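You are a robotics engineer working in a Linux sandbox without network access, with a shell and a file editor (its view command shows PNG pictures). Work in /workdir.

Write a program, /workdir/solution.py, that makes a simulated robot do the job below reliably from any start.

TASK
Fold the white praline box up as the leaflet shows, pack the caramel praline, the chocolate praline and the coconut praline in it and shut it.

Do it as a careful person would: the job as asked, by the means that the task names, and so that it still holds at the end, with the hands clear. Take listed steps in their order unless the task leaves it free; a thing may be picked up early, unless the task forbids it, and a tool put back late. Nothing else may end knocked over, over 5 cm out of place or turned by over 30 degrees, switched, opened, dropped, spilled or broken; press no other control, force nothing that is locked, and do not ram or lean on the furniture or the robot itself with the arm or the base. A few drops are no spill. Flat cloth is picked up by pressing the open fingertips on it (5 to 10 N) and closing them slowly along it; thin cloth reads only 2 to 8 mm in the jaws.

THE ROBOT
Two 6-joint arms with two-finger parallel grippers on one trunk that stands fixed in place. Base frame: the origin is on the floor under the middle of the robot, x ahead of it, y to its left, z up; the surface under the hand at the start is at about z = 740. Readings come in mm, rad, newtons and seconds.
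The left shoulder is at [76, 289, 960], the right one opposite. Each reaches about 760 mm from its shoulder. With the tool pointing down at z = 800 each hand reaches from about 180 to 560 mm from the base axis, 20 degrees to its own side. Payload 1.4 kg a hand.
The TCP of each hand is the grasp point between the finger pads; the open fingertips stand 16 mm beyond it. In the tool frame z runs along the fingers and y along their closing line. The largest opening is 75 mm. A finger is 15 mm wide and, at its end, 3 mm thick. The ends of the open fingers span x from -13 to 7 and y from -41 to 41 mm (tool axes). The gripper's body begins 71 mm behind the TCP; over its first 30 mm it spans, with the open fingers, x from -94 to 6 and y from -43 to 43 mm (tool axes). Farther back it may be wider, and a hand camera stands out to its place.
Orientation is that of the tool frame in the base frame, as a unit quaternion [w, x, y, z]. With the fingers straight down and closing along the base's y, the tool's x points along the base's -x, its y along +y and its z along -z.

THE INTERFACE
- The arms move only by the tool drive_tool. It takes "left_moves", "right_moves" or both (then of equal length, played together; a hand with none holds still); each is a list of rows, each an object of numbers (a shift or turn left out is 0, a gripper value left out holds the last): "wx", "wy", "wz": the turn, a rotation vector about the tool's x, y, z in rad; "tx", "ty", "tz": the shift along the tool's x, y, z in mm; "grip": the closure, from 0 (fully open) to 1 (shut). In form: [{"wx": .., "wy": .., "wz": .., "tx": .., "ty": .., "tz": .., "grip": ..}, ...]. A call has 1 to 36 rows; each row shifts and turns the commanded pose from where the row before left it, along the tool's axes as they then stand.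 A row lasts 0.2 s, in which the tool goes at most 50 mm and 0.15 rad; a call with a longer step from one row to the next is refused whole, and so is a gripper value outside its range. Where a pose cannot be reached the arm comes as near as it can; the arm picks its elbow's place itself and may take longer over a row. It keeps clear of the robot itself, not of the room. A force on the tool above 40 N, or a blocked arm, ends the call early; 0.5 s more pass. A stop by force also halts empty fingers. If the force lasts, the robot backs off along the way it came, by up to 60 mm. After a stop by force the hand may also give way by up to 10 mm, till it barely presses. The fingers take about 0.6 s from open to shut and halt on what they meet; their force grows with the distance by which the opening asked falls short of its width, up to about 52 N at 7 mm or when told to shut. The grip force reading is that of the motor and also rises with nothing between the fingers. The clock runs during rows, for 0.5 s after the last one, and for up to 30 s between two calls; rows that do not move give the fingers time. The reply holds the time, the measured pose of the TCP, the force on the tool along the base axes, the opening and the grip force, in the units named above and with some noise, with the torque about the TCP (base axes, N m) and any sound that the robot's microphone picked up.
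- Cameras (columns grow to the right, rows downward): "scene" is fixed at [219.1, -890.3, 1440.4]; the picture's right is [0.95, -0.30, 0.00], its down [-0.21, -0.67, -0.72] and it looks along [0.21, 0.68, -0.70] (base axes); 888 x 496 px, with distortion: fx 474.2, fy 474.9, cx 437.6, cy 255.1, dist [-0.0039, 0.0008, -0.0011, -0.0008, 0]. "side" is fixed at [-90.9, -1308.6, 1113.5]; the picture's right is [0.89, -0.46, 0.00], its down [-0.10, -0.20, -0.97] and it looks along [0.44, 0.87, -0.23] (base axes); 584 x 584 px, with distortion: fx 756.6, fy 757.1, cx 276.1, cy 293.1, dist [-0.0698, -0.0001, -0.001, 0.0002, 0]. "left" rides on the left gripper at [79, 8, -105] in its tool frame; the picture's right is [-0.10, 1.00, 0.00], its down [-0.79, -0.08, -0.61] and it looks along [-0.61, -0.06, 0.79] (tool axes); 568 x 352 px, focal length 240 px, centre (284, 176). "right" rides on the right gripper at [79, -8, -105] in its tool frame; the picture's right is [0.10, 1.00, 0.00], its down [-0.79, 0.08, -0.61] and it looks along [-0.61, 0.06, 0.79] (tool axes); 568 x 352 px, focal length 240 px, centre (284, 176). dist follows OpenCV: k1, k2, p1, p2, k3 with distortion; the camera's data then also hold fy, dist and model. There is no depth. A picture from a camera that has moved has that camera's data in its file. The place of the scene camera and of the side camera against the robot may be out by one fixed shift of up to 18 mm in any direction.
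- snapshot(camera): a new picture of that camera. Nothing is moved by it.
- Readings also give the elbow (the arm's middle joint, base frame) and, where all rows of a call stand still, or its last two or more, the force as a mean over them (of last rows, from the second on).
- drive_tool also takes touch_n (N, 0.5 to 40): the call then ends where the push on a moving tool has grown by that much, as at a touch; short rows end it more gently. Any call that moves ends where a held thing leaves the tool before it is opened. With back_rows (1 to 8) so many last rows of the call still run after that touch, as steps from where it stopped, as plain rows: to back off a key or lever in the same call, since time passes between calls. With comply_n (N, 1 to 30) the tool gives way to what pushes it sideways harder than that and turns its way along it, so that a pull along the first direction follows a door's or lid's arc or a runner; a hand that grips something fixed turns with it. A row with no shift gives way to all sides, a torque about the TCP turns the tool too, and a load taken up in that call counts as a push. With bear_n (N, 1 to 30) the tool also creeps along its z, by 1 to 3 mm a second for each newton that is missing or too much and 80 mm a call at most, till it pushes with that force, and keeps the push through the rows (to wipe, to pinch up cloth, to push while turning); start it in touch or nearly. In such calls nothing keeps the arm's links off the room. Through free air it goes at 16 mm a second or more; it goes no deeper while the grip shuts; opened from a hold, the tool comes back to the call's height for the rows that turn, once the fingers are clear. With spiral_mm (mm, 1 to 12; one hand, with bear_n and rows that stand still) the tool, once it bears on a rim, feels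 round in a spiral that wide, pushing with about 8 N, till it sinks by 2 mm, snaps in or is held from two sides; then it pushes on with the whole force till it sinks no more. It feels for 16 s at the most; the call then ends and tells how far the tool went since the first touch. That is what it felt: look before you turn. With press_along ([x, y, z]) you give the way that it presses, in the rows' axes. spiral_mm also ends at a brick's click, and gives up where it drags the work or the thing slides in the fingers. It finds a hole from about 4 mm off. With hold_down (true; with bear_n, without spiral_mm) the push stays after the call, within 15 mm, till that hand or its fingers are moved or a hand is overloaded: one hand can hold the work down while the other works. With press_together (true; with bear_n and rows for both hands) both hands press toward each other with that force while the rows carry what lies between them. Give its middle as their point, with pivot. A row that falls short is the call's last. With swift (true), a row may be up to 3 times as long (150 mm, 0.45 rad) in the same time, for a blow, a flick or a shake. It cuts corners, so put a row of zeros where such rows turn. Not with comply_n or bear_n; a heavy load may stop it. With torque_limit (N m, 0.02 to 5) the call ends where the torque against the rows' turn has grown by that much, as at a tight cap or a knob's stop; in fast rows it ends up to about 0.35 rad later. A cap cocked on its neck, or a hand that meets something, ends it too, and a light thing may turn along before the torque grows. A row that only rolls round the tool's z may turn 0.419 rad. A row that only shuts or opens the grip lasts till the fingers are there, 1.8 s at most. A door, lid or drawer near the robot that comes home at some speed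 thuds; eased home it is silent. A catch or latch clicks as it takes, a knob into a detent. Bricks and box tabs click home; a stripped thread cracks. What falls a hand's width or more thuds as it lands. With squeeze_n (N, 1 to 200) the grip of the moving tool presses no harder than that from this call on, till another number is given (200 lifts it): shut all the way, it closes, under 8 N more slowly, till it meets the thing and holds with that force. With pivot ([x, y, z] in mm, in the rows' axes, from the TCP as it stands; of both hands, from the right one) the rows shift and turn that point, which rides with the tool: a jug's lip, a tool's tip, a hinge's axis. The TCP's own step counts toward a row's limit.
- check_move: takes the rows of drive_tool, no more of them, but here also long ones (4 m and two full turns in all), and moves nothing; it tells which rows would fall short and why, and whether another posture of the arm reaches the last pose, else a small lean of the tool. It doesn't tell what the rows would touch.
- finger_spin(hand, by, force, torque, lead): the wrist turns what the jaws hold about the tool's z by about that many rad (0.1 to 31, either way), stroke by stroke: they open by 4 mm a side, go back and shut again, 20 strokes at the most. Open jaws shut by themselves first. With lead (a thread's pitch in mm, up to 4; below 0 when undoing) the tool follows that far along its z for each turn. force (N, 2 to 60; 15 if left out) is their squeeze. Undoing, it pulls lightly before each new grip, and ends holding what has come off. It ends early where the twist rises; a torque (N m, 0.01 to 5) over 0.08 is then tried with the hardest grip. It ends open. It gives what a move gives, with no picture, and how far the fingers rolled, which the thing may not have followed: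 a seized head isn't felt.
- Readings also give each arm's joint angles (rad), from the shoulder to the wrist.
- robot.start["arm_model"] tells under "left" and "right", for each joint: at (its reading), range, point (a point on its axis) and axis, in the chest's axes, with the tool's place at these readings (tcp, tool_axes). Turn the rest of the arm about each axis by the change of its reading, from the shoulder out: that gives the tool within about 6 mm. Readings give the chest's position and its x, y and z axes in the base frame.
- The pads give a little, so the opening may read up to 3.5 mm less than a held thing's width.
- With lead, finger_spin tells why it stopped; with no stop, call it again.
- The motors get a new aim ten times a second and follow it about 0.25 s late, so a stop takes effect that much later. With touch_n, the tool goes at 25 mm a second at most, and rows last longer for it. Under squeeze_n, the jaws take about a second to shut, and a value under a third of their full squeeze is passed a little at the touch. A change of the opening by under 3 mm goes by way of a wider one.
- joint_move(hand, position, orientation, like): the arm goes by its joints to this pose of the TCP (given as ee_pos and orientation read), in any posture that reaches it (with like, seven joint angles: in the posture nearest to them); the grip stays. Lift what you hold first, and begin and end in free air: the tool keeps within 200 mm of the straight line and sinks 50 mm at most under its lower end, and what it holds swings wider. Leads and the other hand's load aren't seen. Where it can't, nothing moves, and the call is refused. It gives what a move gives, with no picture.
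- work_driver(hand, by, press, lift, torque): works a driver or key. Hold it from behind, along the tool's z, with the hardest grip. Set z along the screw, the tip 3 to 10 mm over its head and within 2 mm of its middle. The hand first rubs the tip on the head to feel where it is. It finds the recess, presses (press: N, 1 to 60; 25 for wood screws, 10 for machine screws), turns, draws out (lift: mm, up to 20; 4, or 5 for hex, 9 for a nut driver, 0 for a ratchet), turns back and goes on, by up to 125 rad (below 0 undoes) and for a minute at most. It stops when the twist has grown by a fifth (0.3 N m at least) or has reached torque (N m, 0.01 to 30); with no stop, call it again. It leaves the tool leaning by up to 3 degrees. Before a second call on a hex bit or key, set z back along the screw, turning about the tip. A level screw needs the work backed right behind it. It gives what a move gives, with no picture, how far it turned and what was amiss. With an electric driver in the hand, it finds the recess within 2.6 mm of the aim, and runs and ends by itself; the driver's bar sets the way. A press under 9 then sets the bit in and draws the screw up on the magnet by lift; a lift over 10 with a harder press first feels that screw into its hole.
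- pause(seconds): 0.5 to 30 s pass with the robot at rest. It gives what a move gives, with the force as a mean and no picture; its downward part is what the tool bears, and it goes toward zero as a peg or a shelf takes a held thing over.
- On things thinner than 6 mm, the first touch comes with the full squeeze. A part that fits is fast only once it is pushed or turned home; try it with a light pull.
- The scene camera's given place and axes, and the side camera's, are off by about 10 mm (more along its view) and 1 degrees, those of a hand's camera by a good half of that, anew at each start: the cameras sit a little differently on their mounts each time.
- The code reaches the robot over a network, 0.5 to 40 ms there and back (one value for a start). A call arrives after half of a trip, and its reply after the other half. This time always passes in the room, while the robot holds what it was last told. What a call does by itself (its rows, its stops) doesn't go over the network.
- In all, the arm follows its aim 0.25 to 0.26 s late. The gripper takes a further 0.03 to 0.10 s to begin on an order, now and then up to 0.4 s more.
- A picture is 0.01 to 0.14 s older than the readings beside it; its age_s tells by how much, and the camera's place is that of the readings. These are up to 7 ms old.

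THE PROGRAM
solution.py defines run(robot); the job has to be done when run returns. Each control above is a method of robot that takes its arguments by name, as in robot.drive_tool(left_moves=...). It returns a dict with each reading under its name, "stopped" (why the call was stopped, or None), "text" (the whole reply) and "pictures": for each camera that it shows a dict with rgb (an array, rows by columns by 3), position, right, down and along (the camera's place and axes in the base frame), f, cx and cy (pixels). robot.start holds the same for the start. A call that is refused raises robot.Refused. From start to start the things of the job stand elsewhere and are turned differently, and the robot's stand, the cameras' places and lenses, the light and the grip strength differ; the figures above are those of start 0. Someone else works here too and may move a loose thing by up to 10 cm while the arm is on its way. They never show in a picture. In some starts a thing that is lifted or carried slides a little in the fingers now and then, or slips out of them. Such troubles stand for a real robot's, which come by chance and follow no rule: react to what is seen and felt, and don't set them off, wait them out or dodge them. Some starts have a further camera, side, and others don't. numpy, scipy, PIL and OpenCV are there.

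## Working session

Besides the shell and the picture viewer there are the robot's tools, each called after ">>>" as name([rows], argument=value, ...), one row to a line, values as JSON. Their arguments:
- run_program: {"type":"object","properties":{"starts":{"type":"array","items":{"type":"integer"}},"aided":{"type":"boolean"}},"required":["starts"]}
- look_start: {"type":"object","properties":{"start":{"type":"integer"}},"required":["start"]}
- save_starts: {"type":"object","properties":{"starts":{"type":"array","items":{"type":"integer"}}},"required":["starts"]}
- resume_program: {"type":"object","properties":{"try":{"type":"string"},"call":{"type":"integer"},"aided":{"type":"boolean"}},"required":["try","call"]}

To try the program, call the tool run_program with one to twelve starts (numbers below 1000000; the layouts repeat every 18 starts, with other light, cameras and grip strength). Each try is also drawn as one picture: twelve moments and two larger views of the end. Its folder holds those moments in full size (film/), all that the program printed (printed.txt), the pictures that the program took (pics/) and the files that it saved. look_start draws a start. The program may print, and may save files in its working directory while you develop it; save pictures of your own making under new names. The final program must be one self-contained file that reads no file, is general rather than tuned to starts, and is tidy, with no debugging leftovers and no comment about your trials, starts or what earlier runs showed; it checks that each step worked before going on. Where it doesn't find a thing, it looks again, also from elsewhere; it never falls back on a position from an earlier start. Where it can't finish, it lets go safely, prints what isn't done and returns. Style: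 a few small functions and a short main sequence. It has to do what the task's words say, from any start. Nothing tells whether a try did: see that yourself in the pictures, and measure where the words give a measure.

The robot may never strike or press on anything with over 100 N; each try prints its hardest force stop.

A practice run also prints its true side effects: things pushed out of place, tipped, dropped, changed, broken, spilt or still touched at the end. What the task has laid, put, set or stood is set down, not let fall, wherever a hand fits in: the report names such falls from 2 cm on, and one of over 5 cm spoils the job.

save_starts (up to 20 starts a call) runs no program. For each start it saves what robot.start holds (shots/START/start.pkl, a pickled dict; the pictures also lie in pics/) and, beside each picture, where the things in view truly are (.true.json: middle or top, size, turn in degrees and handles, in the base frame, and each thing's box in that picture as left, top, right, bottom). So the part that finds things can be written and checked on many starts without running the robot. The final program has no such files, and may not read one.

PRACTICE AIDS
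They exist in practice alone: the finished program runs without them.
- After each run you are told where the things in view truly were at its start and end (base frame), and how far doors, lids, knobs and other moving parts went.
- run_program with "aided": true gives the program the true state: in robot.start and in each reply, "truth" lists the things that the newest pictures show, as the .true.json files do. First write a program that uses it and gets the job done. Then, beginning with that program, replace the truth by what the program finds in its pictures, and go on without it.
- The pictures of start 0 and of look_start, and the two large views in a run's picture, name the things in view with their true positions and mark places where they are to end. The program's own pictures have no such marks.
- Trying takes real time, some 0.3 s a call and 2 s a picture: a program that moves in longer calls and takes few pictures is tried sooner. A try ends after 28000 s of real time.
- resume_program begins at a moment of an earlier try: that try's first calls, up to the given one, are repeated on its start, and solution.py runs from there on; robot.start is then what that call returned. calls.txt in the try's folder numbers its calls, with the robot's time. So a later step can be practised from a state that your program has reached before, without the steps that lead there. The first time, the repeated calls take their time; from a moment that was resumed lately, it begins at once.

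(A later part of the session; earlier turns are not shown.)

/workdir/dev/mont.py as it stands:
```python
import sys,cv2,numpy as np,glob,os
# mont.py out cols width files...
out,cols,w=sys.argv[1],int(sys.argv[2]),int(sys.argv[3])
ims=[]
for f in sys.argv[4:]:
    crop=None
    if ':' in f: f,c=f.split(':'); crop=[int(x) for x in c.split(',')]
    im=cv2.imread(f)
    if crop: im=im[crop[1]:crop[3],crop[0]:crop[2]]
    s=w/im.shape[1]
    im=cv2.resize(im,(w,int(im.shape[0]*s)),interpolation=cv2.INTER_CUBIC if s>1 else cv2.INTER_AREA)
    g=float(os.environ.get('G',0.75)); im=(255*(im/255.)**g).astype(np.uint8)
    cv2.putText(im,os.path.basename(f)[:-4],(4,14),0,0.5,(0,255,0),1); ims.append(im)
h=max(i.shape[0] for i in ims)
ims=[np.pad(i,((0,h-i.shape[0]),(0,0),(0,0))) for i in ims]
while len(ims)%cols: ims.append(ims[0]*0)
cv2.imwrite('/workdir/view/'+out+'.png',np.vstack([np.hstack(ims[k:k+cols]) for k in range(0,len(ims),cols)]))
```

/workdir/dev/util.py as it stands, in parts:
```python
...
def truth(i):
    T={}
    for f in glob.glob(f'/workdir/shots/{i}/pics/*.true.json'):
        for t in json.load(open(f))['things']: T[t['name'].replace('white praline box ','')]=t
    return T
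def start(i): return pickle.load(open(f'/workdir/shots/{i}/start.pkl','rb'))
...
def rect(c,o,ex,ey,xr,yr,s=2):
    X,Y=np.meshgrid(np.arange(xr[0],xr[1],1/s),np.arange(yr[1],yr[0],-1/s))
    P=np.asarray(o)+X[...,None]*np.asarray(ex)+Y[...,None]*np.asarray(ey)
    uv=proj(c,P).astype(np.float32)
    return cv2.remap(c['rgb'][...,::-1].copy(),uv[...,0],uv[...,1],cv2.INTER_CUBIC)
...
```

View /workdir/view/a.png

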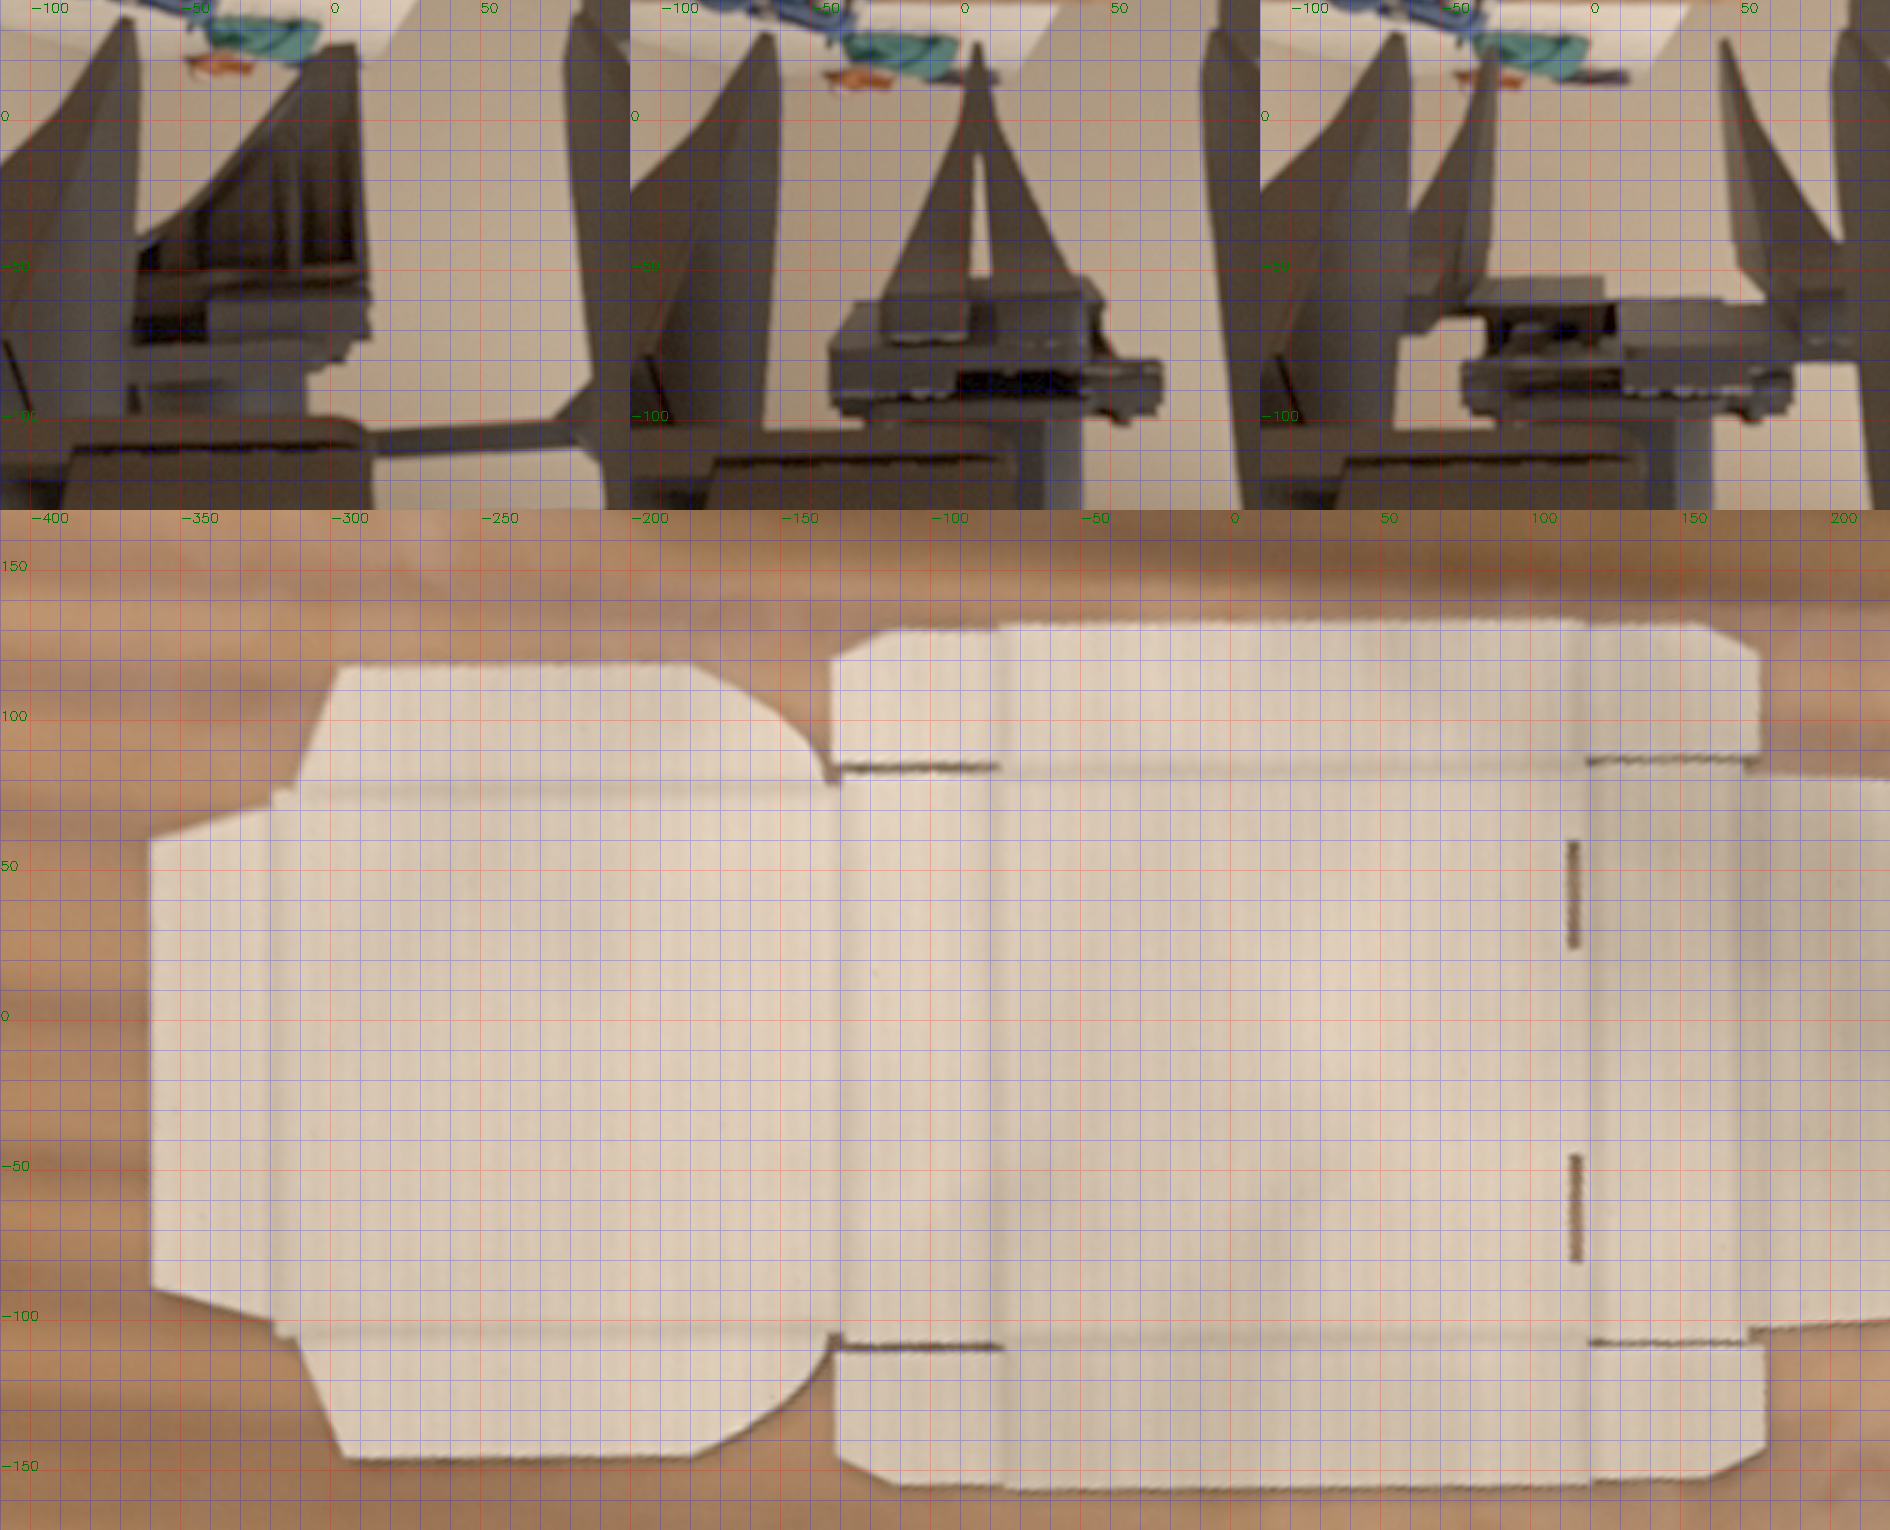

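```bash
cd /workdir/dev; python3 -c "
from util import *
out=[]
for i in range(18):
    xr,yr=(-700,500),(0,1000); s=0.27
    im=rect(start(i)['pictures']['scene'],[0,0,741],[0,-1,0],[1,0,0],(-500,700),yr,s)
    px=lambda x,y:(int((-y+500)*s),int((1000-x)*s))
    for y in(300,-300): cv2.circle(im,px(60,y),int(535*s),(0,255,0),1)
    for x in range(100,900,100): cv2.line(im,px(x,10),px(x,-10),(255,0,0),1)
    cv2.putText(im,str(i),(4,14),0,0.5,(0,255,0),1); out.append(im)
cv2.imwrite('../view/a.png',np.vstack([np.hstack(out[k:k+6]) for k in (0,6,12)]))
"
```

```text
(no output)
```

View /workdir/view/a.png

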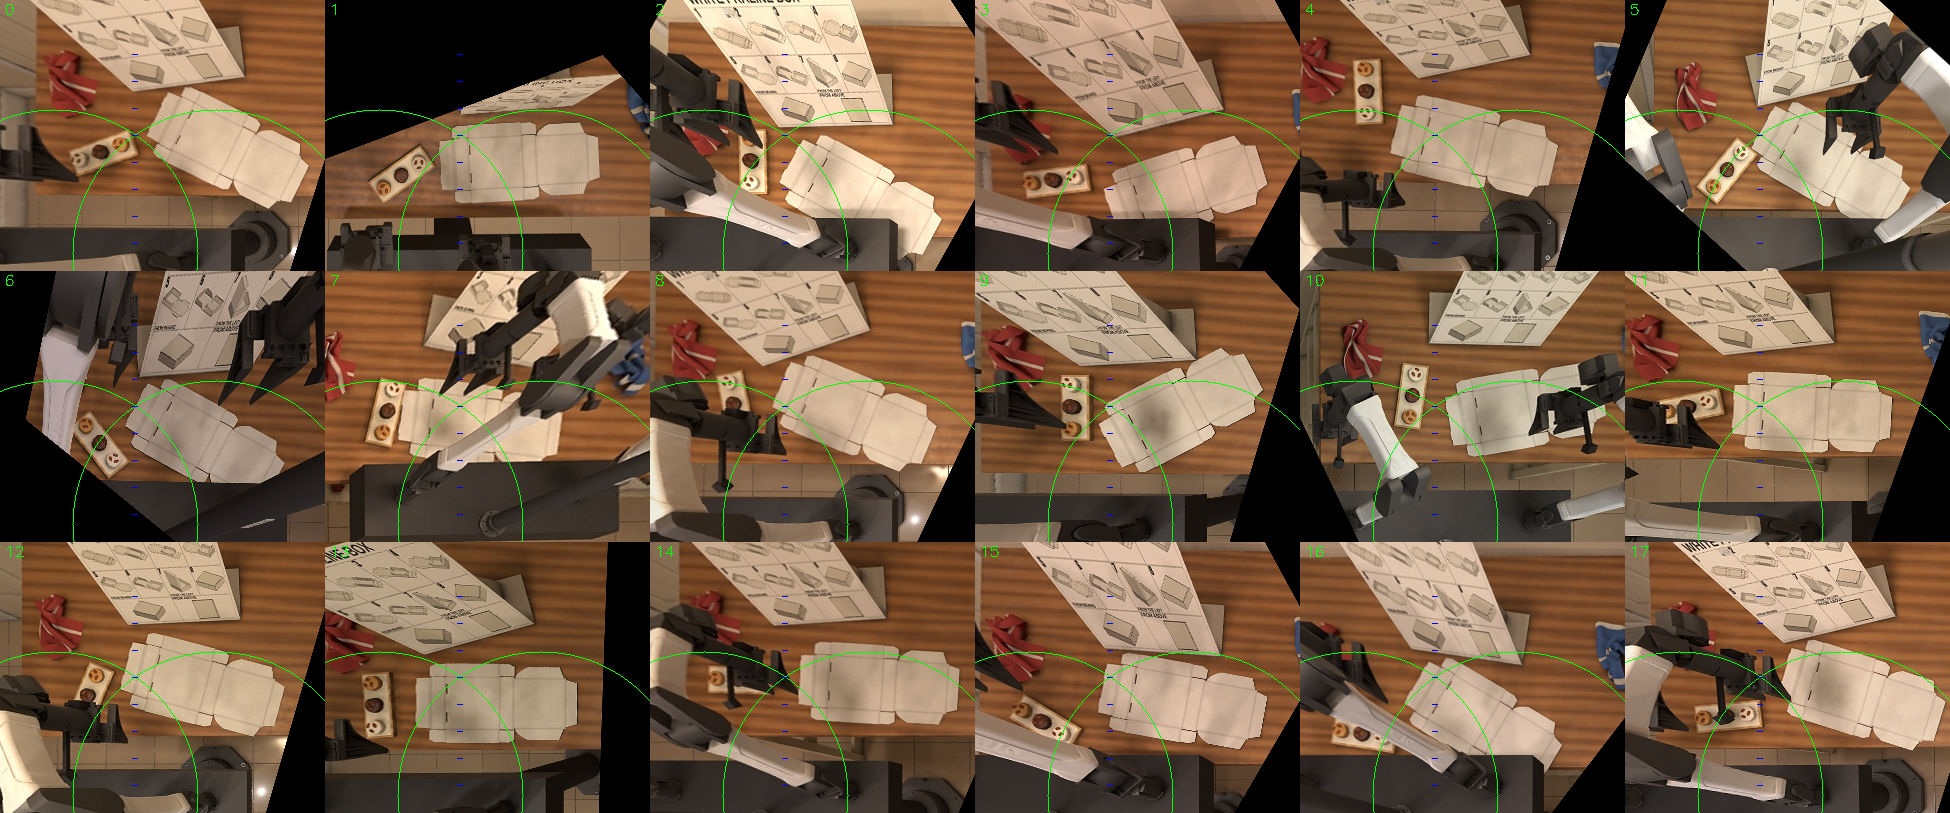

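```bash
cd /workdir/dev; cat > lib0.py <<'E'
import numpy as np, pickle, cv2
from scipy.spatial.transform import Rotation as Rot
np.set_printoptions(precision=1,suppress=True,linewidth=200)
def rv(v): return Rot.from_rotvec(v).as_matrix()
def Rx(a): return rv([np.radians(a),0,0])
def Ry(a): return rv([0,np.radians(a),0])
def Rz(a): return rv([0,0,np.radians(a)])
def logR(R): return Rot.from_matrix(R).as_rotvec()
def pose(p=(0,0,0),R=np.eye(3)):
    T=np.eye(4); T[:3,:3]=R; T[:3,3]=p; return T
inv=np.linalg.inv
DOWN=np.diag([1.,-1,-1])   # tool x along +x
J=[0,1,3,4,5,6]
class Kin:
    def __init__(s,start,h):
        m=start['arm_model'][h]; A=np.array(start['chest axes']).T; o=np.array(start['chest position'])
        s.at=np.array(m['at'])[J]; s.range=np.array(m['range'])[J]
        s.pt=np.array(m['point'])[J]@A.T+o; s.ax=np.array(m['axis'])[J]@A.T; s.ax/=np.linalg.norm(s.ax,axis=1)[:,None]
        s.T0=pose(A@m['tcp']+o,Rot.from_matrix(A@np.array(m['tool_axes']).T).as_matrix())
    def chain(s,q):
        T=np.eye(4); P=[];A=[]
        for i in range(6):
            P.append(T[:3,:3]@s.pt[i]+T[:3,3]); A.append(T[:3,:3]@s.ax[i])
            R=cv2.Rodrigues(s.ax[i]*(q[i]-s.at[i]))[0]; T=T@pose(s.pt[i]-R@s.pt[i],R)
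        return T@s.T0,np.array(P),np.array(A)
    def fk(s,q): return s.chain(q)[0]
    def ik(s,T,q=None):
        q=np.array(s.at if q is None else q,float)
        for it in range(40):
            F,P,A=s.chain(q); e=np.r_[(T[:3,3]-F[:3,3])/300,logR(T[:3,:3]@F[:3,:3].T)]
            if abs(e).max()<1e-4: break
            Jm=np.hstack([np.cross(A,F[:3,3]-P)/300,A]).T
            d=np.linalg.solve(Jm.T@Jm+1e-4*np.eye(6),Jm.T@e); q+=d*min(1,0.4/abs(d).max())
            q[2]=np.clip(q[2],0.25,3.1)
        q[5]=(q[5]+np.pi)%(2*np.pi)-np.pi
        m=min((q-s.range[:,0]).min(),(s.range[:,1]-q).min())
        return q,(m if abs(e).max()<1e-3 else -1)
def read_pose(r,h):
    q=r[h+'_orientation']; return pose(r[h+'_ee_pos'],Rot.from_quat([*q[1:],q[0]]).as_matrix())
SHORT={'right side':'RS','left side':'LS','right front ear':'RF','left front ear':'LF','right back ear':'RB','left back ear':'LB','front wall':'FW','wall top':'WT','inner wall':'IW','back wall':'BW','lid':'LID','right lid wing':'RW','left lid wing':'LW'}
class Rig:
    def __init__(s,robot):
        s.robot=robot; s.r=robot.start; s.log=[]
        s.kin={h:Kin(s.r,h) for h in('left','right')}
        s.cmd={h:read_pose(s.r,h) for h in s.kin}; s.gap={h:s.r[h+'_opening'] for h in s.kin}
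        s.truth={}; s.note(s.r)
    def note(s,r,**k):
        s.seen=[t['name'].replace('white praline box ','') for t in r.get('truth',[])]
        for t in r.get('truth',[]): s.truth[t['name'].replace('white praline box ','')]=t
        s.log.append(dict(r={a:b for a,b in r.items() if a!='text'},cmd=dict(s.cmd),**k))
    def save(s): pickle.dump(s.log,open('log.pkl','wb'))
    def q(s,h): return np.array(s.r[h+'_joint angles'])[J]
    def box(s):
        b=s.truth['white praline box']; return pose([*b['centre'][:2],740],Rz(b['yaw']-90))@pose([-1.5,0,0])
    def state(s):
        b=s.truth.get('white praline box')
        if not b: return ''
        return f"box {b['centre']} {b['yaw']} t{b['tilt']} "+' '.join(f"{v}{s.truth[k]['now']:.0f}" for k,v in SHORT.items() if k in s.seen and abs(s.truth[k]['now'])>0.4)
    def steps(s,h,way,v=30,w=0.12):
        out=[];T0,g0=s.cmd[h],s.gap[h]
        for T,g in way:
            g=g0 if g is None else g
            a=logR(T0[:3,:3].T@T[:3,:3]); d=T[:3,3]-T0[:3,3]
            n=int(np.ceil(max(1e-9,np.linalg.norm(d)/v,np.linalg.norm(a)/w,abs(g-g0)/(2*v))))
            out+=[(pose(T0[:3,3]+d*i/n,T0[:3,:3]@rv(a*i/n)),g0+(g-g0)*i/n) for i in range(1,n+1)]
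            T0,g0=T,g
        return out
    def play(s,paths,**kw):
        n=max(map(len,paths.values()))
        for h,p in paths.items():
            q=s.q(h)
            for T,g in p:
                q,m=s.kin[h].ik(T,q)
                if m<0: print('UNREACHABLE',h,T[:3,3],np.degrees(q)); raise RuntimeError('reach')
        for i in range(0,n,36):
            mv={}
            for h,p in paths.items():
                rows=[]
                for T,g in (p+[p[-1]]*(n-len(p)))[i:i+36]:
                    D=inv(s.cmd[h])@T
                    row=dict(zip(('tx','ty','tz','wx','wy','wz'),map(float,[*D[:3,3],*logR(D[:3,:3])])))
                    if abs(g-s.gap[h])>1e-6: row['grip']=float(np.clip(1-g/75,0,1))
                    rows.append(row); s.cmd[h],s.gap[h]=T,g
                mv[h+'_moves']=rows
            s.r=s.robot.drive_tool(**mv,**kw); s.note(s.r)
            ex=[l for l in s.r['text'].split('\n') if not l.startswith(('left_','right_','chest','clock','left joints','right joints'))]
            if ex or s.r['stopped']: print('   !',s.r['stopped'],ex)
            if s.r['stopped']:
                for h in paths: s.cmd[h]=read_pose(s.r,h)
                break
    def go(s,h,T=None,g=None,v=30,w=0.12,**kw):
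        s.play({h:s.steps(h,[(s.cmd[h] if T is None else T,g)],v,w)},**kw)
    def show(s,tag,h,B=np.eye(4)):
        M=read_pose(s.r,h); C=s.cmd[h]; tip=np.array([0,0,16,1.])
        print(f"{len(s.log)-1} {tag} {h[0]} cmd",(inv(B)@C@tip)[:3],'read',(inv(B)@M@tip)[:3],'F',B[:3,:3].T@s.r[h+'_force'],'gap',s.r[h+'_opening'],s.r[h+'_gripper_force'],s.state())
    def snap(s,c):
        r=s.robot.snapshot(camera=c); s.note(r,last=s.r); return r['pictures'][c]
def tipT(B,p,R,y=0,x=0): return B@pose(p,R)@pose([-x,-y,-16])
def run(robot):
    g=Rig(robot)
    try: main(g)
    finally: g.save(); print('.'*1500)
E
cat > e.py <<'E'
def main(g):
    B=g.box(); h='right'
    R=Rz(180)@DOWN     # camera toward the lid, closing along l
    g.go(h,tipT(B,[0,127,40],R),75); g.show('above',h,B); g.snap('right')
    for z in (15,10,6,2,-2,-6,-10):
        g.go(h,tipT(B,[0,127,z],R),v=8); g.show('down',h,B)
    g.snap('right')
    for gap in (70,65,60,55,50,45,40):
        g.go(h,None,gap); g.show('close',h,B)
    g.snap('right')
    for z in (-5,0,5,10,20,30):
        g.go(h,tipT(B,[0,127,z],R),v=8); g.show('up',h,B)
    g.snap('right')
    g.go(h,tipT(B,[0,127,60],R),75); B=g.box()
    RL=Rz(60)@DOWN
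    g.go('left',tipT(B,[70,-30,40],RL),0)
    for z in (5,0,-5,-10):
        g.go('left',tipT(B,[70,-30,z],RL),v=8); g.show('down','left',B)
    R=Rz(180)@DOWN
    g.go(h,tipT(B,[-50,162,30],R),0)
    for z in (5,0,-4):
        g.go(h,tipT(B,[-50,162,z],R),v=8); g.show('down',h,B)
    for l in (155,150,145,140,135):
        g.go(h,tipT(B,[-50,l,-3],R),v=8); g.show('in',h,B)
    g.snap('right')
    for a in range(0,140,10):
        g.go(h,tipT(B,[-50,96.5+38*np.cos(np.radians(a)),38*np.sin(np.radians(a))],R),v=8); g.show('arc',h,B)
        if a in(30,90): g.snap('right')
    g.go(h,tipT(B,[-50,100,80],R),v=8); g.show('off',h,B)
    g.snap('scene'); g.show('off',h,B)
E
cat lib0.py e.py > ../solution.py
```

```text
(no output)
```

>>> run_program(starts=[13], aided=true)

```text
start 13: the program ran to its end; ended at 47 s after 59 calls; force stops 0; side effects: none; picture: runs/003_start13/film.png
truly, at the start (base frame, mm): white praline box middle [404.0, -51.0, 741.0], turned 179.0 degrees; caramel praline middle [478.0, 294.0, 758.0], turned -86.0 degrees; white praline box inside top [404.0, -53.0, 743.0], turned 179.0 degrees; chocolate praline middle [398.0, 289.0, 758.0], turned -46.0 degrees; coconut praline middle [318.0, 283.0, 758.0], turned -6.0 degrees; white praline box right side middle [283.0, -50.0, 741.0], turned to 0.0 degrees (shut 90.0, open 0.0); praline board middle [398.0, 289.0, 745.0], turned 94.0 degrees; white praline box right front ear middle [284.0, 78.0, 741.0], turned to -0.0 degrees (shut 90.0, open 0.0); white praline box right back ear middle [281.0, -176.0, 741.0], turned to 0.0 degrees (shut 90.0, open 0.0); white praline box inner wall middle [406.0, 132.0, 741.0], turned to 0.0 degrees (shut 90.0, open 0.0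); white praline box front wall middle [405.0, 76.0, 741.0], turned to -0.0 degrees (shut 90.0, open 0.0); white praline box wall top middle [406.0, 104.0, 741.0], turned to -0.0 degrees (shut 90.0, open 0.0); white praline box back wall middle [403.0, -178.0, 741.0], turned to -0.0 degrees (shut 90.0, open 0.0); white praline box left side middle [526.0, -52.0, 741.0], turned to 0.0 degrees (shut 90.0, open 0.0); white praline box right lid wing middle [290.0, -301.0, 741.0], turned to 0.0 degrees (shut 90.0, open 0.0); white praline box left front ear middle [527.0, 75.0, 741.0], turned to -0.0 degrees (shut 90.0, open 0.0)
truly, at the end (base frame, mm): white praline box middle [414.0, -53.0, 742.0], turned 179.0 degrees; caramel praline middle [478.0, 294.0, 758.0], turned -86.0 degrees; white praline box inside top [414.0, -54.0, 743.0], turned 179.0 degrees; chocolate praline middle [398.0, 289.0, 758.0], turned -46.0 degrees; coconut praline middle [318.0, 283.0, 758.0], turned -6.0 degrees; white praline box front wall middle [417.0, 74.0, 742.0], turned to 0.3 degrees (shut 90.0, open 0.0); white praline box wall top middle [418.0, 102.0, 742.0], turned to -0.0 degrees (shut 90.0, open 0.0); white praline box right side middle [293.0, -50.0, 742.0], turned to 0.0 degrees (shut 90.0, open 0.0); white praline box left front ear middle [539.0, 72.0, 742.0], turned to 0.0 degrees (shut 90.0, open 0.0); white praline box right back ear middle [290.0, -176.0, 742.0], turned to 0.0 degrees (shut 90.0, open 0.0); white praline box inner wall middle [419.0, 130.0, 742.0], turned to -0.0 degrees (shut 90.0, open 0.0); white praline box left side middle [536.0, -55.0, 742.0], turned to -0.0 degrees (shut 90.0, open 0.0); white praline box right front ear middle [296.0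, 78.0, 742.0], turned to 0.4 degrees (shut 90.0, open 0.0); white praline box back wall middle [411.0, -179.0, 741.0], turned to -0.0 degrees (shut 90.0, open 0.0); white praline box left back ear middle [533.0, -182.0, 742.0], turned to 0.1 degrees (shut 90.0, open 0.0); white praline box right lid wing middle [297.0, -302.0, 742.0], turned to 0.0 degrees (shut 90.0, open 0.0)
truly, parts that move: white praline box right side turns from 90 (shut) to 0 (open) degrees: 0 at the start, 0 to 0.9 on the way, 0 at the end; white praline box right front ear turns from 90 (shut) to 0 (open) degrees: -0 at the start, -0 to 0.4 on the way, 0.4 at the end; white praline box right back ear turns from 90 (shut) to 0 (open) degrees: 0 at the start, 0 to 0 on the way, 0 at the end; white praline box inner wall turns from 90 (shut) to 0 (open) degrees: 0 at the start, 0 to 0 on the way, -0 at the end; white praline box front wall turns from 90 (shut) to 0 (open) degrees: -0 at the start, -0 to 0.3 on the way, 0.3 at the end; white praline box wall top turns from 90 (shut) to 0 (open) degrees: -0 at the start, -0 to -0 on the way, -0 at the end; white praline box back wall turns from 90 (shut) to 0 (open) degrees: -0 at the start, -0 to 0.1 on the way, -0 at the end; white praline box left side turns from 90 (shut) to 0 (open) degrees: 0 at the start, 0 to 0 on the way, -0 at the end
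arc r cmd [-50.  103.1  37.4] read [-47.9 107.8  35.4] F [-0.   1.7  0. ] gap 0.2 38.9 box [414.0, -53.0, 742.0] 179.0 t0 
52 arc r cmd [-50.   96.5  38. ] read [-47.6 100.7  39.1] F [-2.2  5.3 -1.7] gap 0.2 38.9 box [414.0, -53.0, 742.0] 179.0 t0 
54 arc r cmd [-50.   89.9  37.4] read [-47.4  93.5  39.7] F [-3.6  5.   0.6] gap 0.2 39.2 box [414.0, -53.0, 742.0] 179.0 t0 
55 arc r cmd [-50.   83.5  35.7] read [-46.6  87.   37.2] F [-1.2  3.2  0.7] gap 0.2 38.8 box [414.0, -53.0, 742.0] 179.0 t0 
56 arc r cmd [-50.   77.5  32.9] read [-46.9  81.1  34.4] F [-3.2  5.1  2.1] gap 0.2 38.3 box [414.0, -53.0, 742.0] 179.0 t0 
57 arc r cmd [-50.   72.1  29.1] read [-48.   76.8  30.9] F [-4.6  6.3  0.8] gap 0.2 39.5 box [414.0, -53.0, 742.0] 179.0 t0 
58 off r cmd [-50. 100.  80.] read [-47.5  99.6  76.1] F [ 5.3 -6.3 -2.1] gap 0.2 39.4 box [414.0, -53.0, 742.0] 179.0 t0 
59 off r cmd [-50. 100.  80.] read [-47.5  99.6  76.1] F [ 5.3 -6.3 -2.1] gap 0.2 39.4 box [414.0, -53.0, 742.0] 179.0 t0 
.........................................................................................................................................................................................................................................................................................................................................................................................................................................................................................................................................................................................................................................................................................................................................................................................................................................................................................................................................................................................................................................................................................................................................................................................................................................................................................................................................................................................................................................................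...................................................................................................
```

```bash
cd /workdir; cat > dev/last.sh <<'E'
#!/bin/bash
d=$(ls -d /workdir/runs/* | sort -V | tail -${1:-1}); for x in $d; do echo $x; grep -v '^\.\.\.\.' $x/printed.txt; done
E
chmod +x dev/last.sh; dev/last.sh
```

```text
/workdir/runs/003_start13
1 above r cmd [ -0. 127.  40.] read [  1.7 126.8  45.6] F [-3.1  1.4  3.2] gap 75.0 0.0 box [404.0, -51.0, 741.0] 179.0 t0 
3 down r cmd [ -0. 127.  15.] read [  3.  126.2  21.4] F [-0.8 -0.7  3.4] gap 75.0 0.1 box [404.0, -51.0, 741.0] 179.0 t0 
4 down r cmd [ -0. 127.  10.] read [  2.4 125.7  15.6] F [-0.2  1.3  3.1] gap 75.0 0.1 box [404.0, -51.0, 741.0] 179.0 t0 
5 down r cmd [ -0. 127.   6.] read [  2.8 125.9  11.8] F [-0.1  0.2  2.6] gap 75.0 0.1 box [404.0, -51.0, 741.0] 179.0 t0 
6 down r cmd [ -0. 127.   2.] read [  2.3 126.    7.9] F [0.1 0.7 3.4] gap 75.0 0.2 box [404.0, -51.0, 741.0] 179.0 t0 
7 down r cmd [ -0. 127.  -2.] read [  2.9 126.1   3.6] F [ 1.5 -0.2  2.8] gap 75.0 0.0 box [404.0, -51.0, 741.0] 179.0 t0 
8 down r cmd [ -0. 127.  -6.] read [  2.8 126.2   2.7] F [-0.8  0.7  5.3] gap 75.0 0.1 box [404.0, -51.0, 741.0] 179.0 t0 
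9 down r cmd [ -0. 127. -10.] read [  2.8 126.1   2.5] F [-2.3  2.1  7.4] gap 74.9 0.0 box [404.0, -51.0, 741.0] 179.0 t0 
11 close r cmd [ -0. 127. -10.] read [  3.  124.9   2.3] F [-0.2  0.1  5.9] gap 69.5 0.0 box [404.0, -51.0, 741.0] 179.0 t0 
12 close r cmd [ -0. 127. -10.] read [  3.4 123.8   2.1] F [-0.7  0.4  6.8] gap 64.6 0.0 box [403.0, -50.0, 741.0] 180.0 t0 
13 close r cmd [ -0. 127. -10.] read [  3.  122.5   2.2] F [-0.6  0.5  6.7] gap 59.9 0.0 box [402.0, -50.0, 741.0] 180.0 t0 
14 close r cmd [ -0. 127. -10.] read [  3.1 122.1   2.1] F [0.6 0.5 6.1] gap 55.7 4.7 box [402.0, -50.0, 741.0] 180.0 t0 
15 close r cmd [ -0. 127. -10.] read [  3.3 122.9   2.2] F [0.3 0.2 6.7] gap 49.6 0.2 box [405.0, -51.0, 741.0] 179.0 t0 
16 close r cmd [ -0. 127. -10.] read [  3.6 123.2   2.4] F [ 1.2 -0.5  7. ] gap 45.6 4.7 box [406.0, -51.0, 741.0] 179.0 t0 RS1
17 close r cmd [ -0. 127. -10.] read [  3.4 123.6   2.6] F [-0.8  1.4  6.2] gap 41.2 5.1 box [407.0, -51.0, 741.0] 179.0 t0 RS1
19 up r cmd [ -0. 127.  -5.] read [  3.6 123.8   2.9] F [ 1.2 -0.5  4.1] gap 41.2 4.5 box [407.0, -51.0, 741.0] 179.0 t0 RS1
20 up r cmd [ -0. 127.  -0.] read [  3.1 123.6   3.1] F [ 1.7 -1.   1.8] gap 41.1 4.5 box [407.0, -51.0, 741.0] 179.0 t0 RS1
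21 up r cmd [ -0. 127.   5.] read [  2.6 124.    3.5] F [ 2.4 -1.7 -1.3] gap 40.6 0.9 box [407.0, -52.0, 741.0] 179.0 t0 RS1
22 up r cmd [ -0. 127.  10.] read [ -2.4 127.6   4.6] F [-0.3  1.5 -0.4] gap 40.4 0.1 box [407.0, -52.0, 741.0] 179.0 t0 RS1
23 up r cmd [ -0. 127.  20.] read [ -5.2 129.3  13.4] F [-0.3  0.4 -4.1] gap 40.4 0.1 box [407.0, -52.0, 741.0] 179.0 t0 RS1
24 up r cmd [ -0. 127.  30.] read [ -4.9 129.1  23.7] F [-0.5  0.3 -2.4] gap 40.4 0.1 box [407.0, -52.0, 741.0] 179.0 t0 RS1
   ! None ['left hand out of reach, approached as far as the arm can: row 4 (row 4: the arm would meet the other arm; short by 4.0 mm and 0.0 rad)']
28 down l cmd [ 70. -30.   5.] read [ 68.7 -33.2  24.5] F [0.5 1.  3.3] gap 0.0 44.0 box [407.0, -52.0, 741.0] 179.0 t0 RS1
   ! None ['left hand out of reach, approached as far as the arm can: row 1 (row 1: the arm would meet the other arm; short by 4.0 mm and 0.0 rad)']
29 down l cmd [ 70. -30.   0.] read [ 68.6 -33.1  24.7] F [ 0.3 -0.3  1.6] gap 0.0 44.8 box [407.0, -52.0, 741.0] 179.0 t0 RS1
   ! None ['left hand out of reach, approached as far as the arm can: row 1 (row 1: the arm would meet the other arm; short by 5.0 mm and 0.0 rad)']
30 down l cmd [ 70. -30.  -5.] read [ 68.6 -33.   24.6] F [ 0.9 -0.3  1.6] gap 0.0 44.2 box [407.0, -52.0, 741.0] 179.0 t0 RS1
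   ! None ['left hand out of reach, approached as far as the arm can: row 1 (row 1: the arm would meet the other arm; short by 5.0 mm and 0.0 rad)']
31 down l cmd [ 70. -30. -10.] read [ 68.6 -33.   24.6] F [ 0.7 -0.6  0.9] gap 0.0 44.0 box [407.0, -52.0, 741.0] 179.0 t0 RS1
33 down r cmd [-50. 162.   5.] read [-48.2 160.3  10.5] F [0.6 0.3 1.9] gap 0.2 39.2 box [407.0, -52.0, 741.0] 179.0 t0 RS1
34 down r cmd [-50. 162.  -0.] read [-48.2 160.4   5.1] F [0.8 1.  3.5] gap 0.2 38.9 box [407.0, -52.0, 741.0] 179.0 t0 RS1
35 down r cmd [-50. 162.  -4.] read [-48.2 159.9   1.2] F [0.9 0.6 4.4] gap 0.2 38.9 box [407.0, -52.0, 741.0] 179.0 t0 RS1
36 in r cmd [-50. 155.  -3.] read [-50.4 157.6   0.8] F [-4.2  6.5  3.7] gap 0.2 38.4 box [407.0, -52.0, 741.0] 179.0 t0 RS1
37 in r cmd [-50. 150.  -3.] read [-50.4 157.    0.7] F [-1.1  4.6  2.2] gap 0.2 39.1 box [407.0, -52.0, 741.0] 179.0 t0 RS1
38 in r cmd [-50. 145.  -3.] read [-50.9 154.2   0.7] F [-3.9  5.8  3.5] gap 0.2 39.3 box [407.0, -52.0, 741.0] 179.0 t0 RS1
39 in r cmd [-50. 140.  -3.] read [-50.9 151.9   0.5] F [-1.8  4.3  3.8] gap 0.2 39.0 box [407.0, -52.0, 741.0] 179.0 t0 RS1
40 in r cmd [-50. 135.  -3.] read [-51.1 148.6   0.5] F [-2.9  5.3  3.1] gap 0.2 38.9 box [408.0, -52.0, 741.0] 179.0 t0 RS1
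42 arc r cmd [-50.  134.5  -0. ] read [-52.8 144.4   1.3] F [-2.3  3.8  1.2] gap 0.2 38.3 box [412.0, -53.0, 742.0] 179.0 t0 
43 arc r cmd [-50.  133.9   6.6] read [-51.9 142.5   2.6] F [-0.6  1.1 -3.6] gap 0.2 38.5 box [414.0, -53.0, 742.0] 179.0 t0 
44 arc r cmd [-50.  132.2  13. ] read [-52.1 140.9   6.8] F [ 0.8 -1.  -6. ] gap 0.2 38.9 box [414.0, -53.0, 742.0] 179.0 t0 
45 arc r cmd [-50.  129.4  19. ] read [-50.1 136.7  13.2] F [ 0.2  1.2 -3. ] gap 0.2 38.8 box [414.0, -53.0, 742.0] 179.0 t0 
47 arc r cmd [-50.  125.6  24.4] read [-51.4 133.1  18.4] F [-0.7  0.6 -3.2] gap 0.2 39.5 box [414.0, -53.0, 742.0] 179.0 t0 
48 arc r cmd [-50.  120.9  29.1] read [-50.8 128.1  23.1] F [-0.9  1.  -3.1] gap 0.2 39.0 box [414.0, -53.0, 742.0] 179.0 t0 
49 arc r cmd [-50.  115.5  32.9] read [-49.8 121.9  27.4] F [ 2.8 -0.9 -3.2] gap 0.2 39.0 box [414.0, -53.0, 742.0] 179.0 t0 
50 arc r cmd [-50.  109.5  35.7] read [-49.7 116.   30.9] F [-1.   1.6 -1.7] gap 0.2 38.9 box [414.0, -53.0, 742.0] 179.0 t0 
51 arc r cmd [-50.  103.1  37.4] read [-47.9 107.8  35.4] F [-0.   1.7  0. ] gap 0.2 38.9 box [414.0, -53.0, 742.0] 179.0 t0 
52 arc r cmd [-50.   96.5  38. ] read [-47.6 100.7  39.1] F [-2.2  5.3 -1.7] gap 0.2 38.9 box [414.0, -53.0, 742.0] 179.0 t0 
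54 arc r cmd [-50.   89.9  37.4] read [-47.4  93.5  39.7] F [-3.6  5.   0.6] gap 0.2 39.2 box [414.0, -53.0, 742.0] 179.0 t0 
55 arc r cmd [-50.   83.5  35.7] read [-46.6  87.   37.2] F [-1.2  3.2  0.7] gap 0.2 38.8 box [414.0, -53.0, 742.0] 179.0 t0 
56 arc r cmd [-50.   77.5  32.9] read [-46.9  81.1  34.4] F [-3.2  5.1  2.1] gap 0.2 38.3 box [414.0, -53.0, 742.0] 179.0 t0 
57 arc r cmd [-50.   72.1  29.1] read [-48.   76.8  30.9] F [-4.6  6.3  0.8] gap 0.2 39.5 box [414.0, -53.0, 742.0] 179.0 t0 
58 off r cmd [-50. 100.  80.] read [-47.5  99.6  76.1] F [ 5.3 -6.3 -2.1] gap 0.2 39.4 box [414.0, -53.0, 742.0] 179.0 t0 
59 off r cmd [-50. 100.  80.] read [-47.5  99.6  76.1] F [ 5.3 -6.3 -2.1] gap 0.2 39.4 box [414.0, -53.0, 742.0] 179.0 t0 
```

```bash
cd /workdir/runs/003_start13/pics; G=0.7 python3 /workdir/dev/mont.py a 3 568 002_right.png 010_right.png 018_right.png 041_right.png 046_right.png 059_scene.png
```

```text
[ WARN:0@0.025] global loadsave.cpp:275 findDecoder imread_('010_right.png'): can't open/read file: check file path/integrity
Traceback (most recent call last):
  File "/workdir/dev/mont.py", line 10, in <module>
    s=w/im.shape[1]
        ^^^^^^^^
AttributeError: 'NoneType' object has no attribute 'shape'
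```

View /workdir/view/a.png

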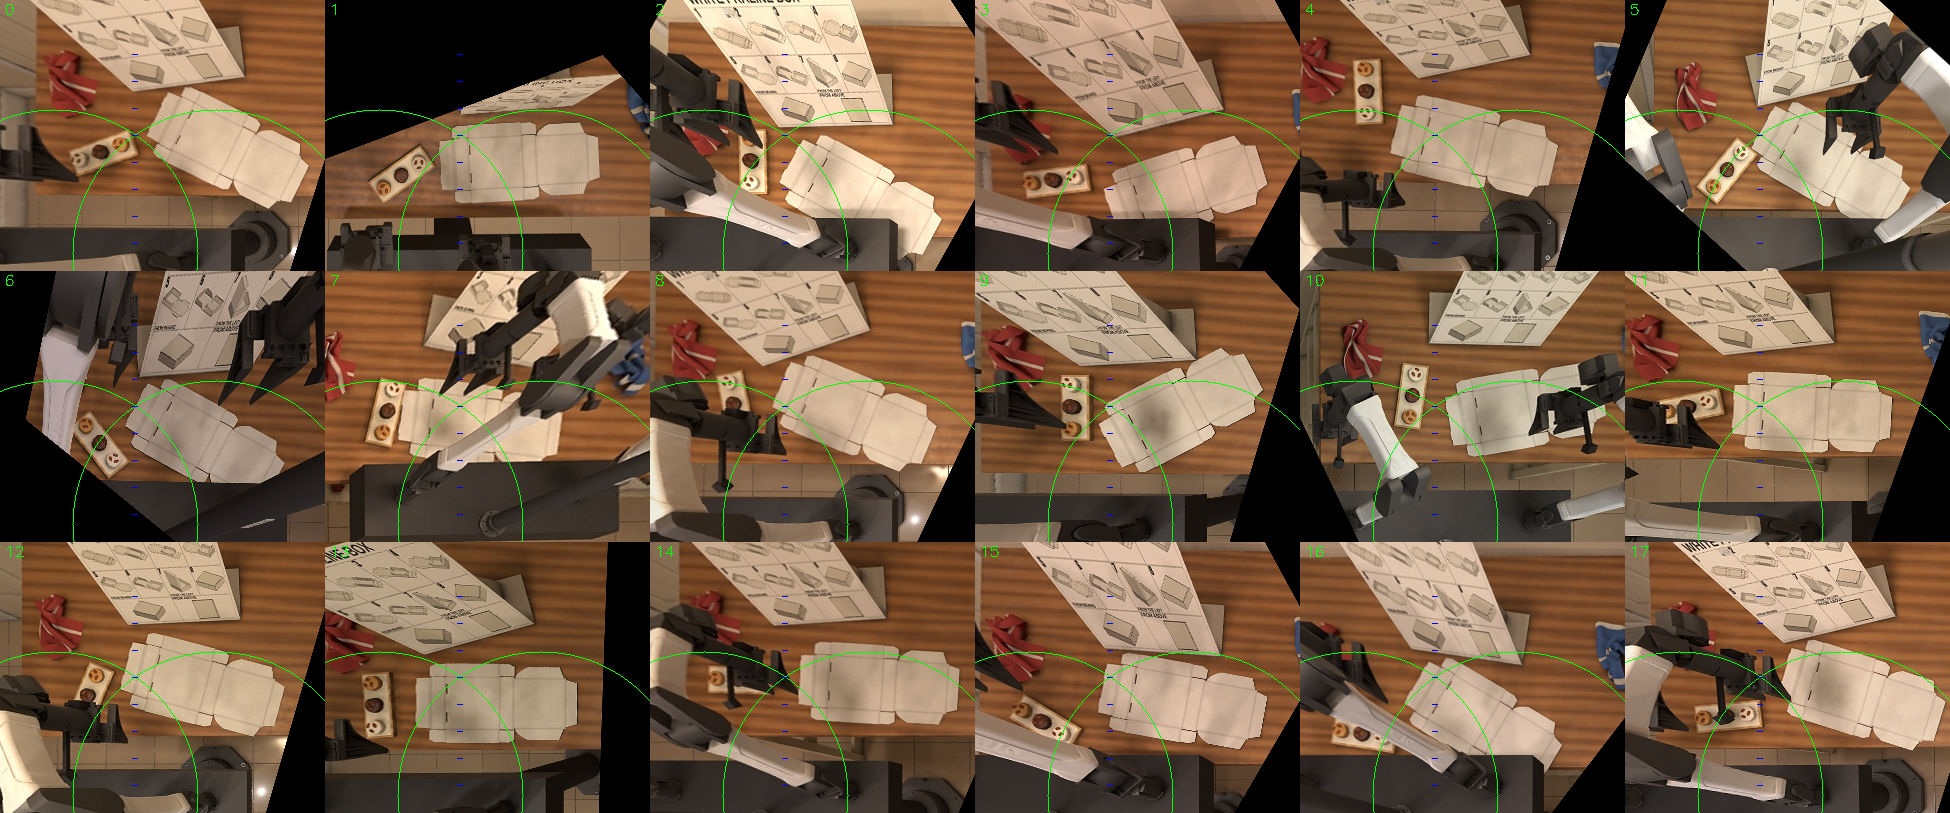

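```bash
cd /workdir; cat > dev/pics.py <<'E'
#!/usr/bin/env python3
# pics.py run cols width idx[:crop]...   (run: -1 = last, or a number)
import sys,glob,pickle,cv2,numpy as np,os
def rundir(k):
    ds=sorted(glob.glob('/workdir/runs/*'),key=lambda d:int(os.path.basename(d).split('_')[0]))
    return ds[k] if k<0 else [d for d in ds if int(os.path.basename(d).split('_')[0])==k][0]
def load(k): return pickle.load(open(rundir(k)+'/log.pkl','rb'))
def mont(ims,cols,name='a'):
    h=max(i.shape[0] for i in ims); w=max(i.shape[1] for i in ims)
    ims=[np.pad(i,((0,h-i.shape[0]),(0,w-i.shape[1]),(0,0))) for i in ims]
    while len(ims)%cols: ims.append(ims[0]*0)
    cv2.imwrite(f'/workdir/view/{name}.png',np.vstack([np.hstack(ims[k:k+cols]) for k in range(0,len(ims),cols)]))
if __name__=='__main__':
    cv2.imwrite('/workdir/view/a.png',np.zeros((8,8,3),np.uint8))
    L=load(int(sys.argv[1])); cols,w=int(sys.argv[2]),int(sys.argv[3])
    have=[i for i,e in enumerate(L) if i and e['r'].get('pictures')]
    sel=[]
    for a in sys.argv[4:] or ['0-9999']:
        a,_,c=a.partition(':')
        lo,_,hi=a.partition('-'); sel+=[(i,c) for i in have if int(lo)<=i<=int(hi or lo)]
    ims=[]
    for i,c in sel:
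        for n,p in L[i]['r']['pictures'].items():
            if os.environ.get('C') and n not in os.environ['C']: continue
            im=p['rgb'][...,::-1]
            if c: c=[int(x) for x in c.split(',')]; im=im[c[1]:c[3],c[0]:c[2]]
            s=w/im.shape[1]; im=cv2.resize(im,(w,int(im.shape[0]*s)),interpolation=cv2.INTER_CUBIC if s>1 else cv2.INTER_AREA)
            im=(255*(im/255.)**float(os.environ.get('G',0.85))).astype(np.uint8)
            cv2.putText(im,f"{i} {n} {L[i].get('tag','')}",(4,14),0,0.5,(0,160,0),1); ims.append(im)
    mont(ims,cols)
E
chmod +x dev/pics.py; dev/pics.py -1 3 500 2 10 18 41 46 59
```

```text
(no output)
```

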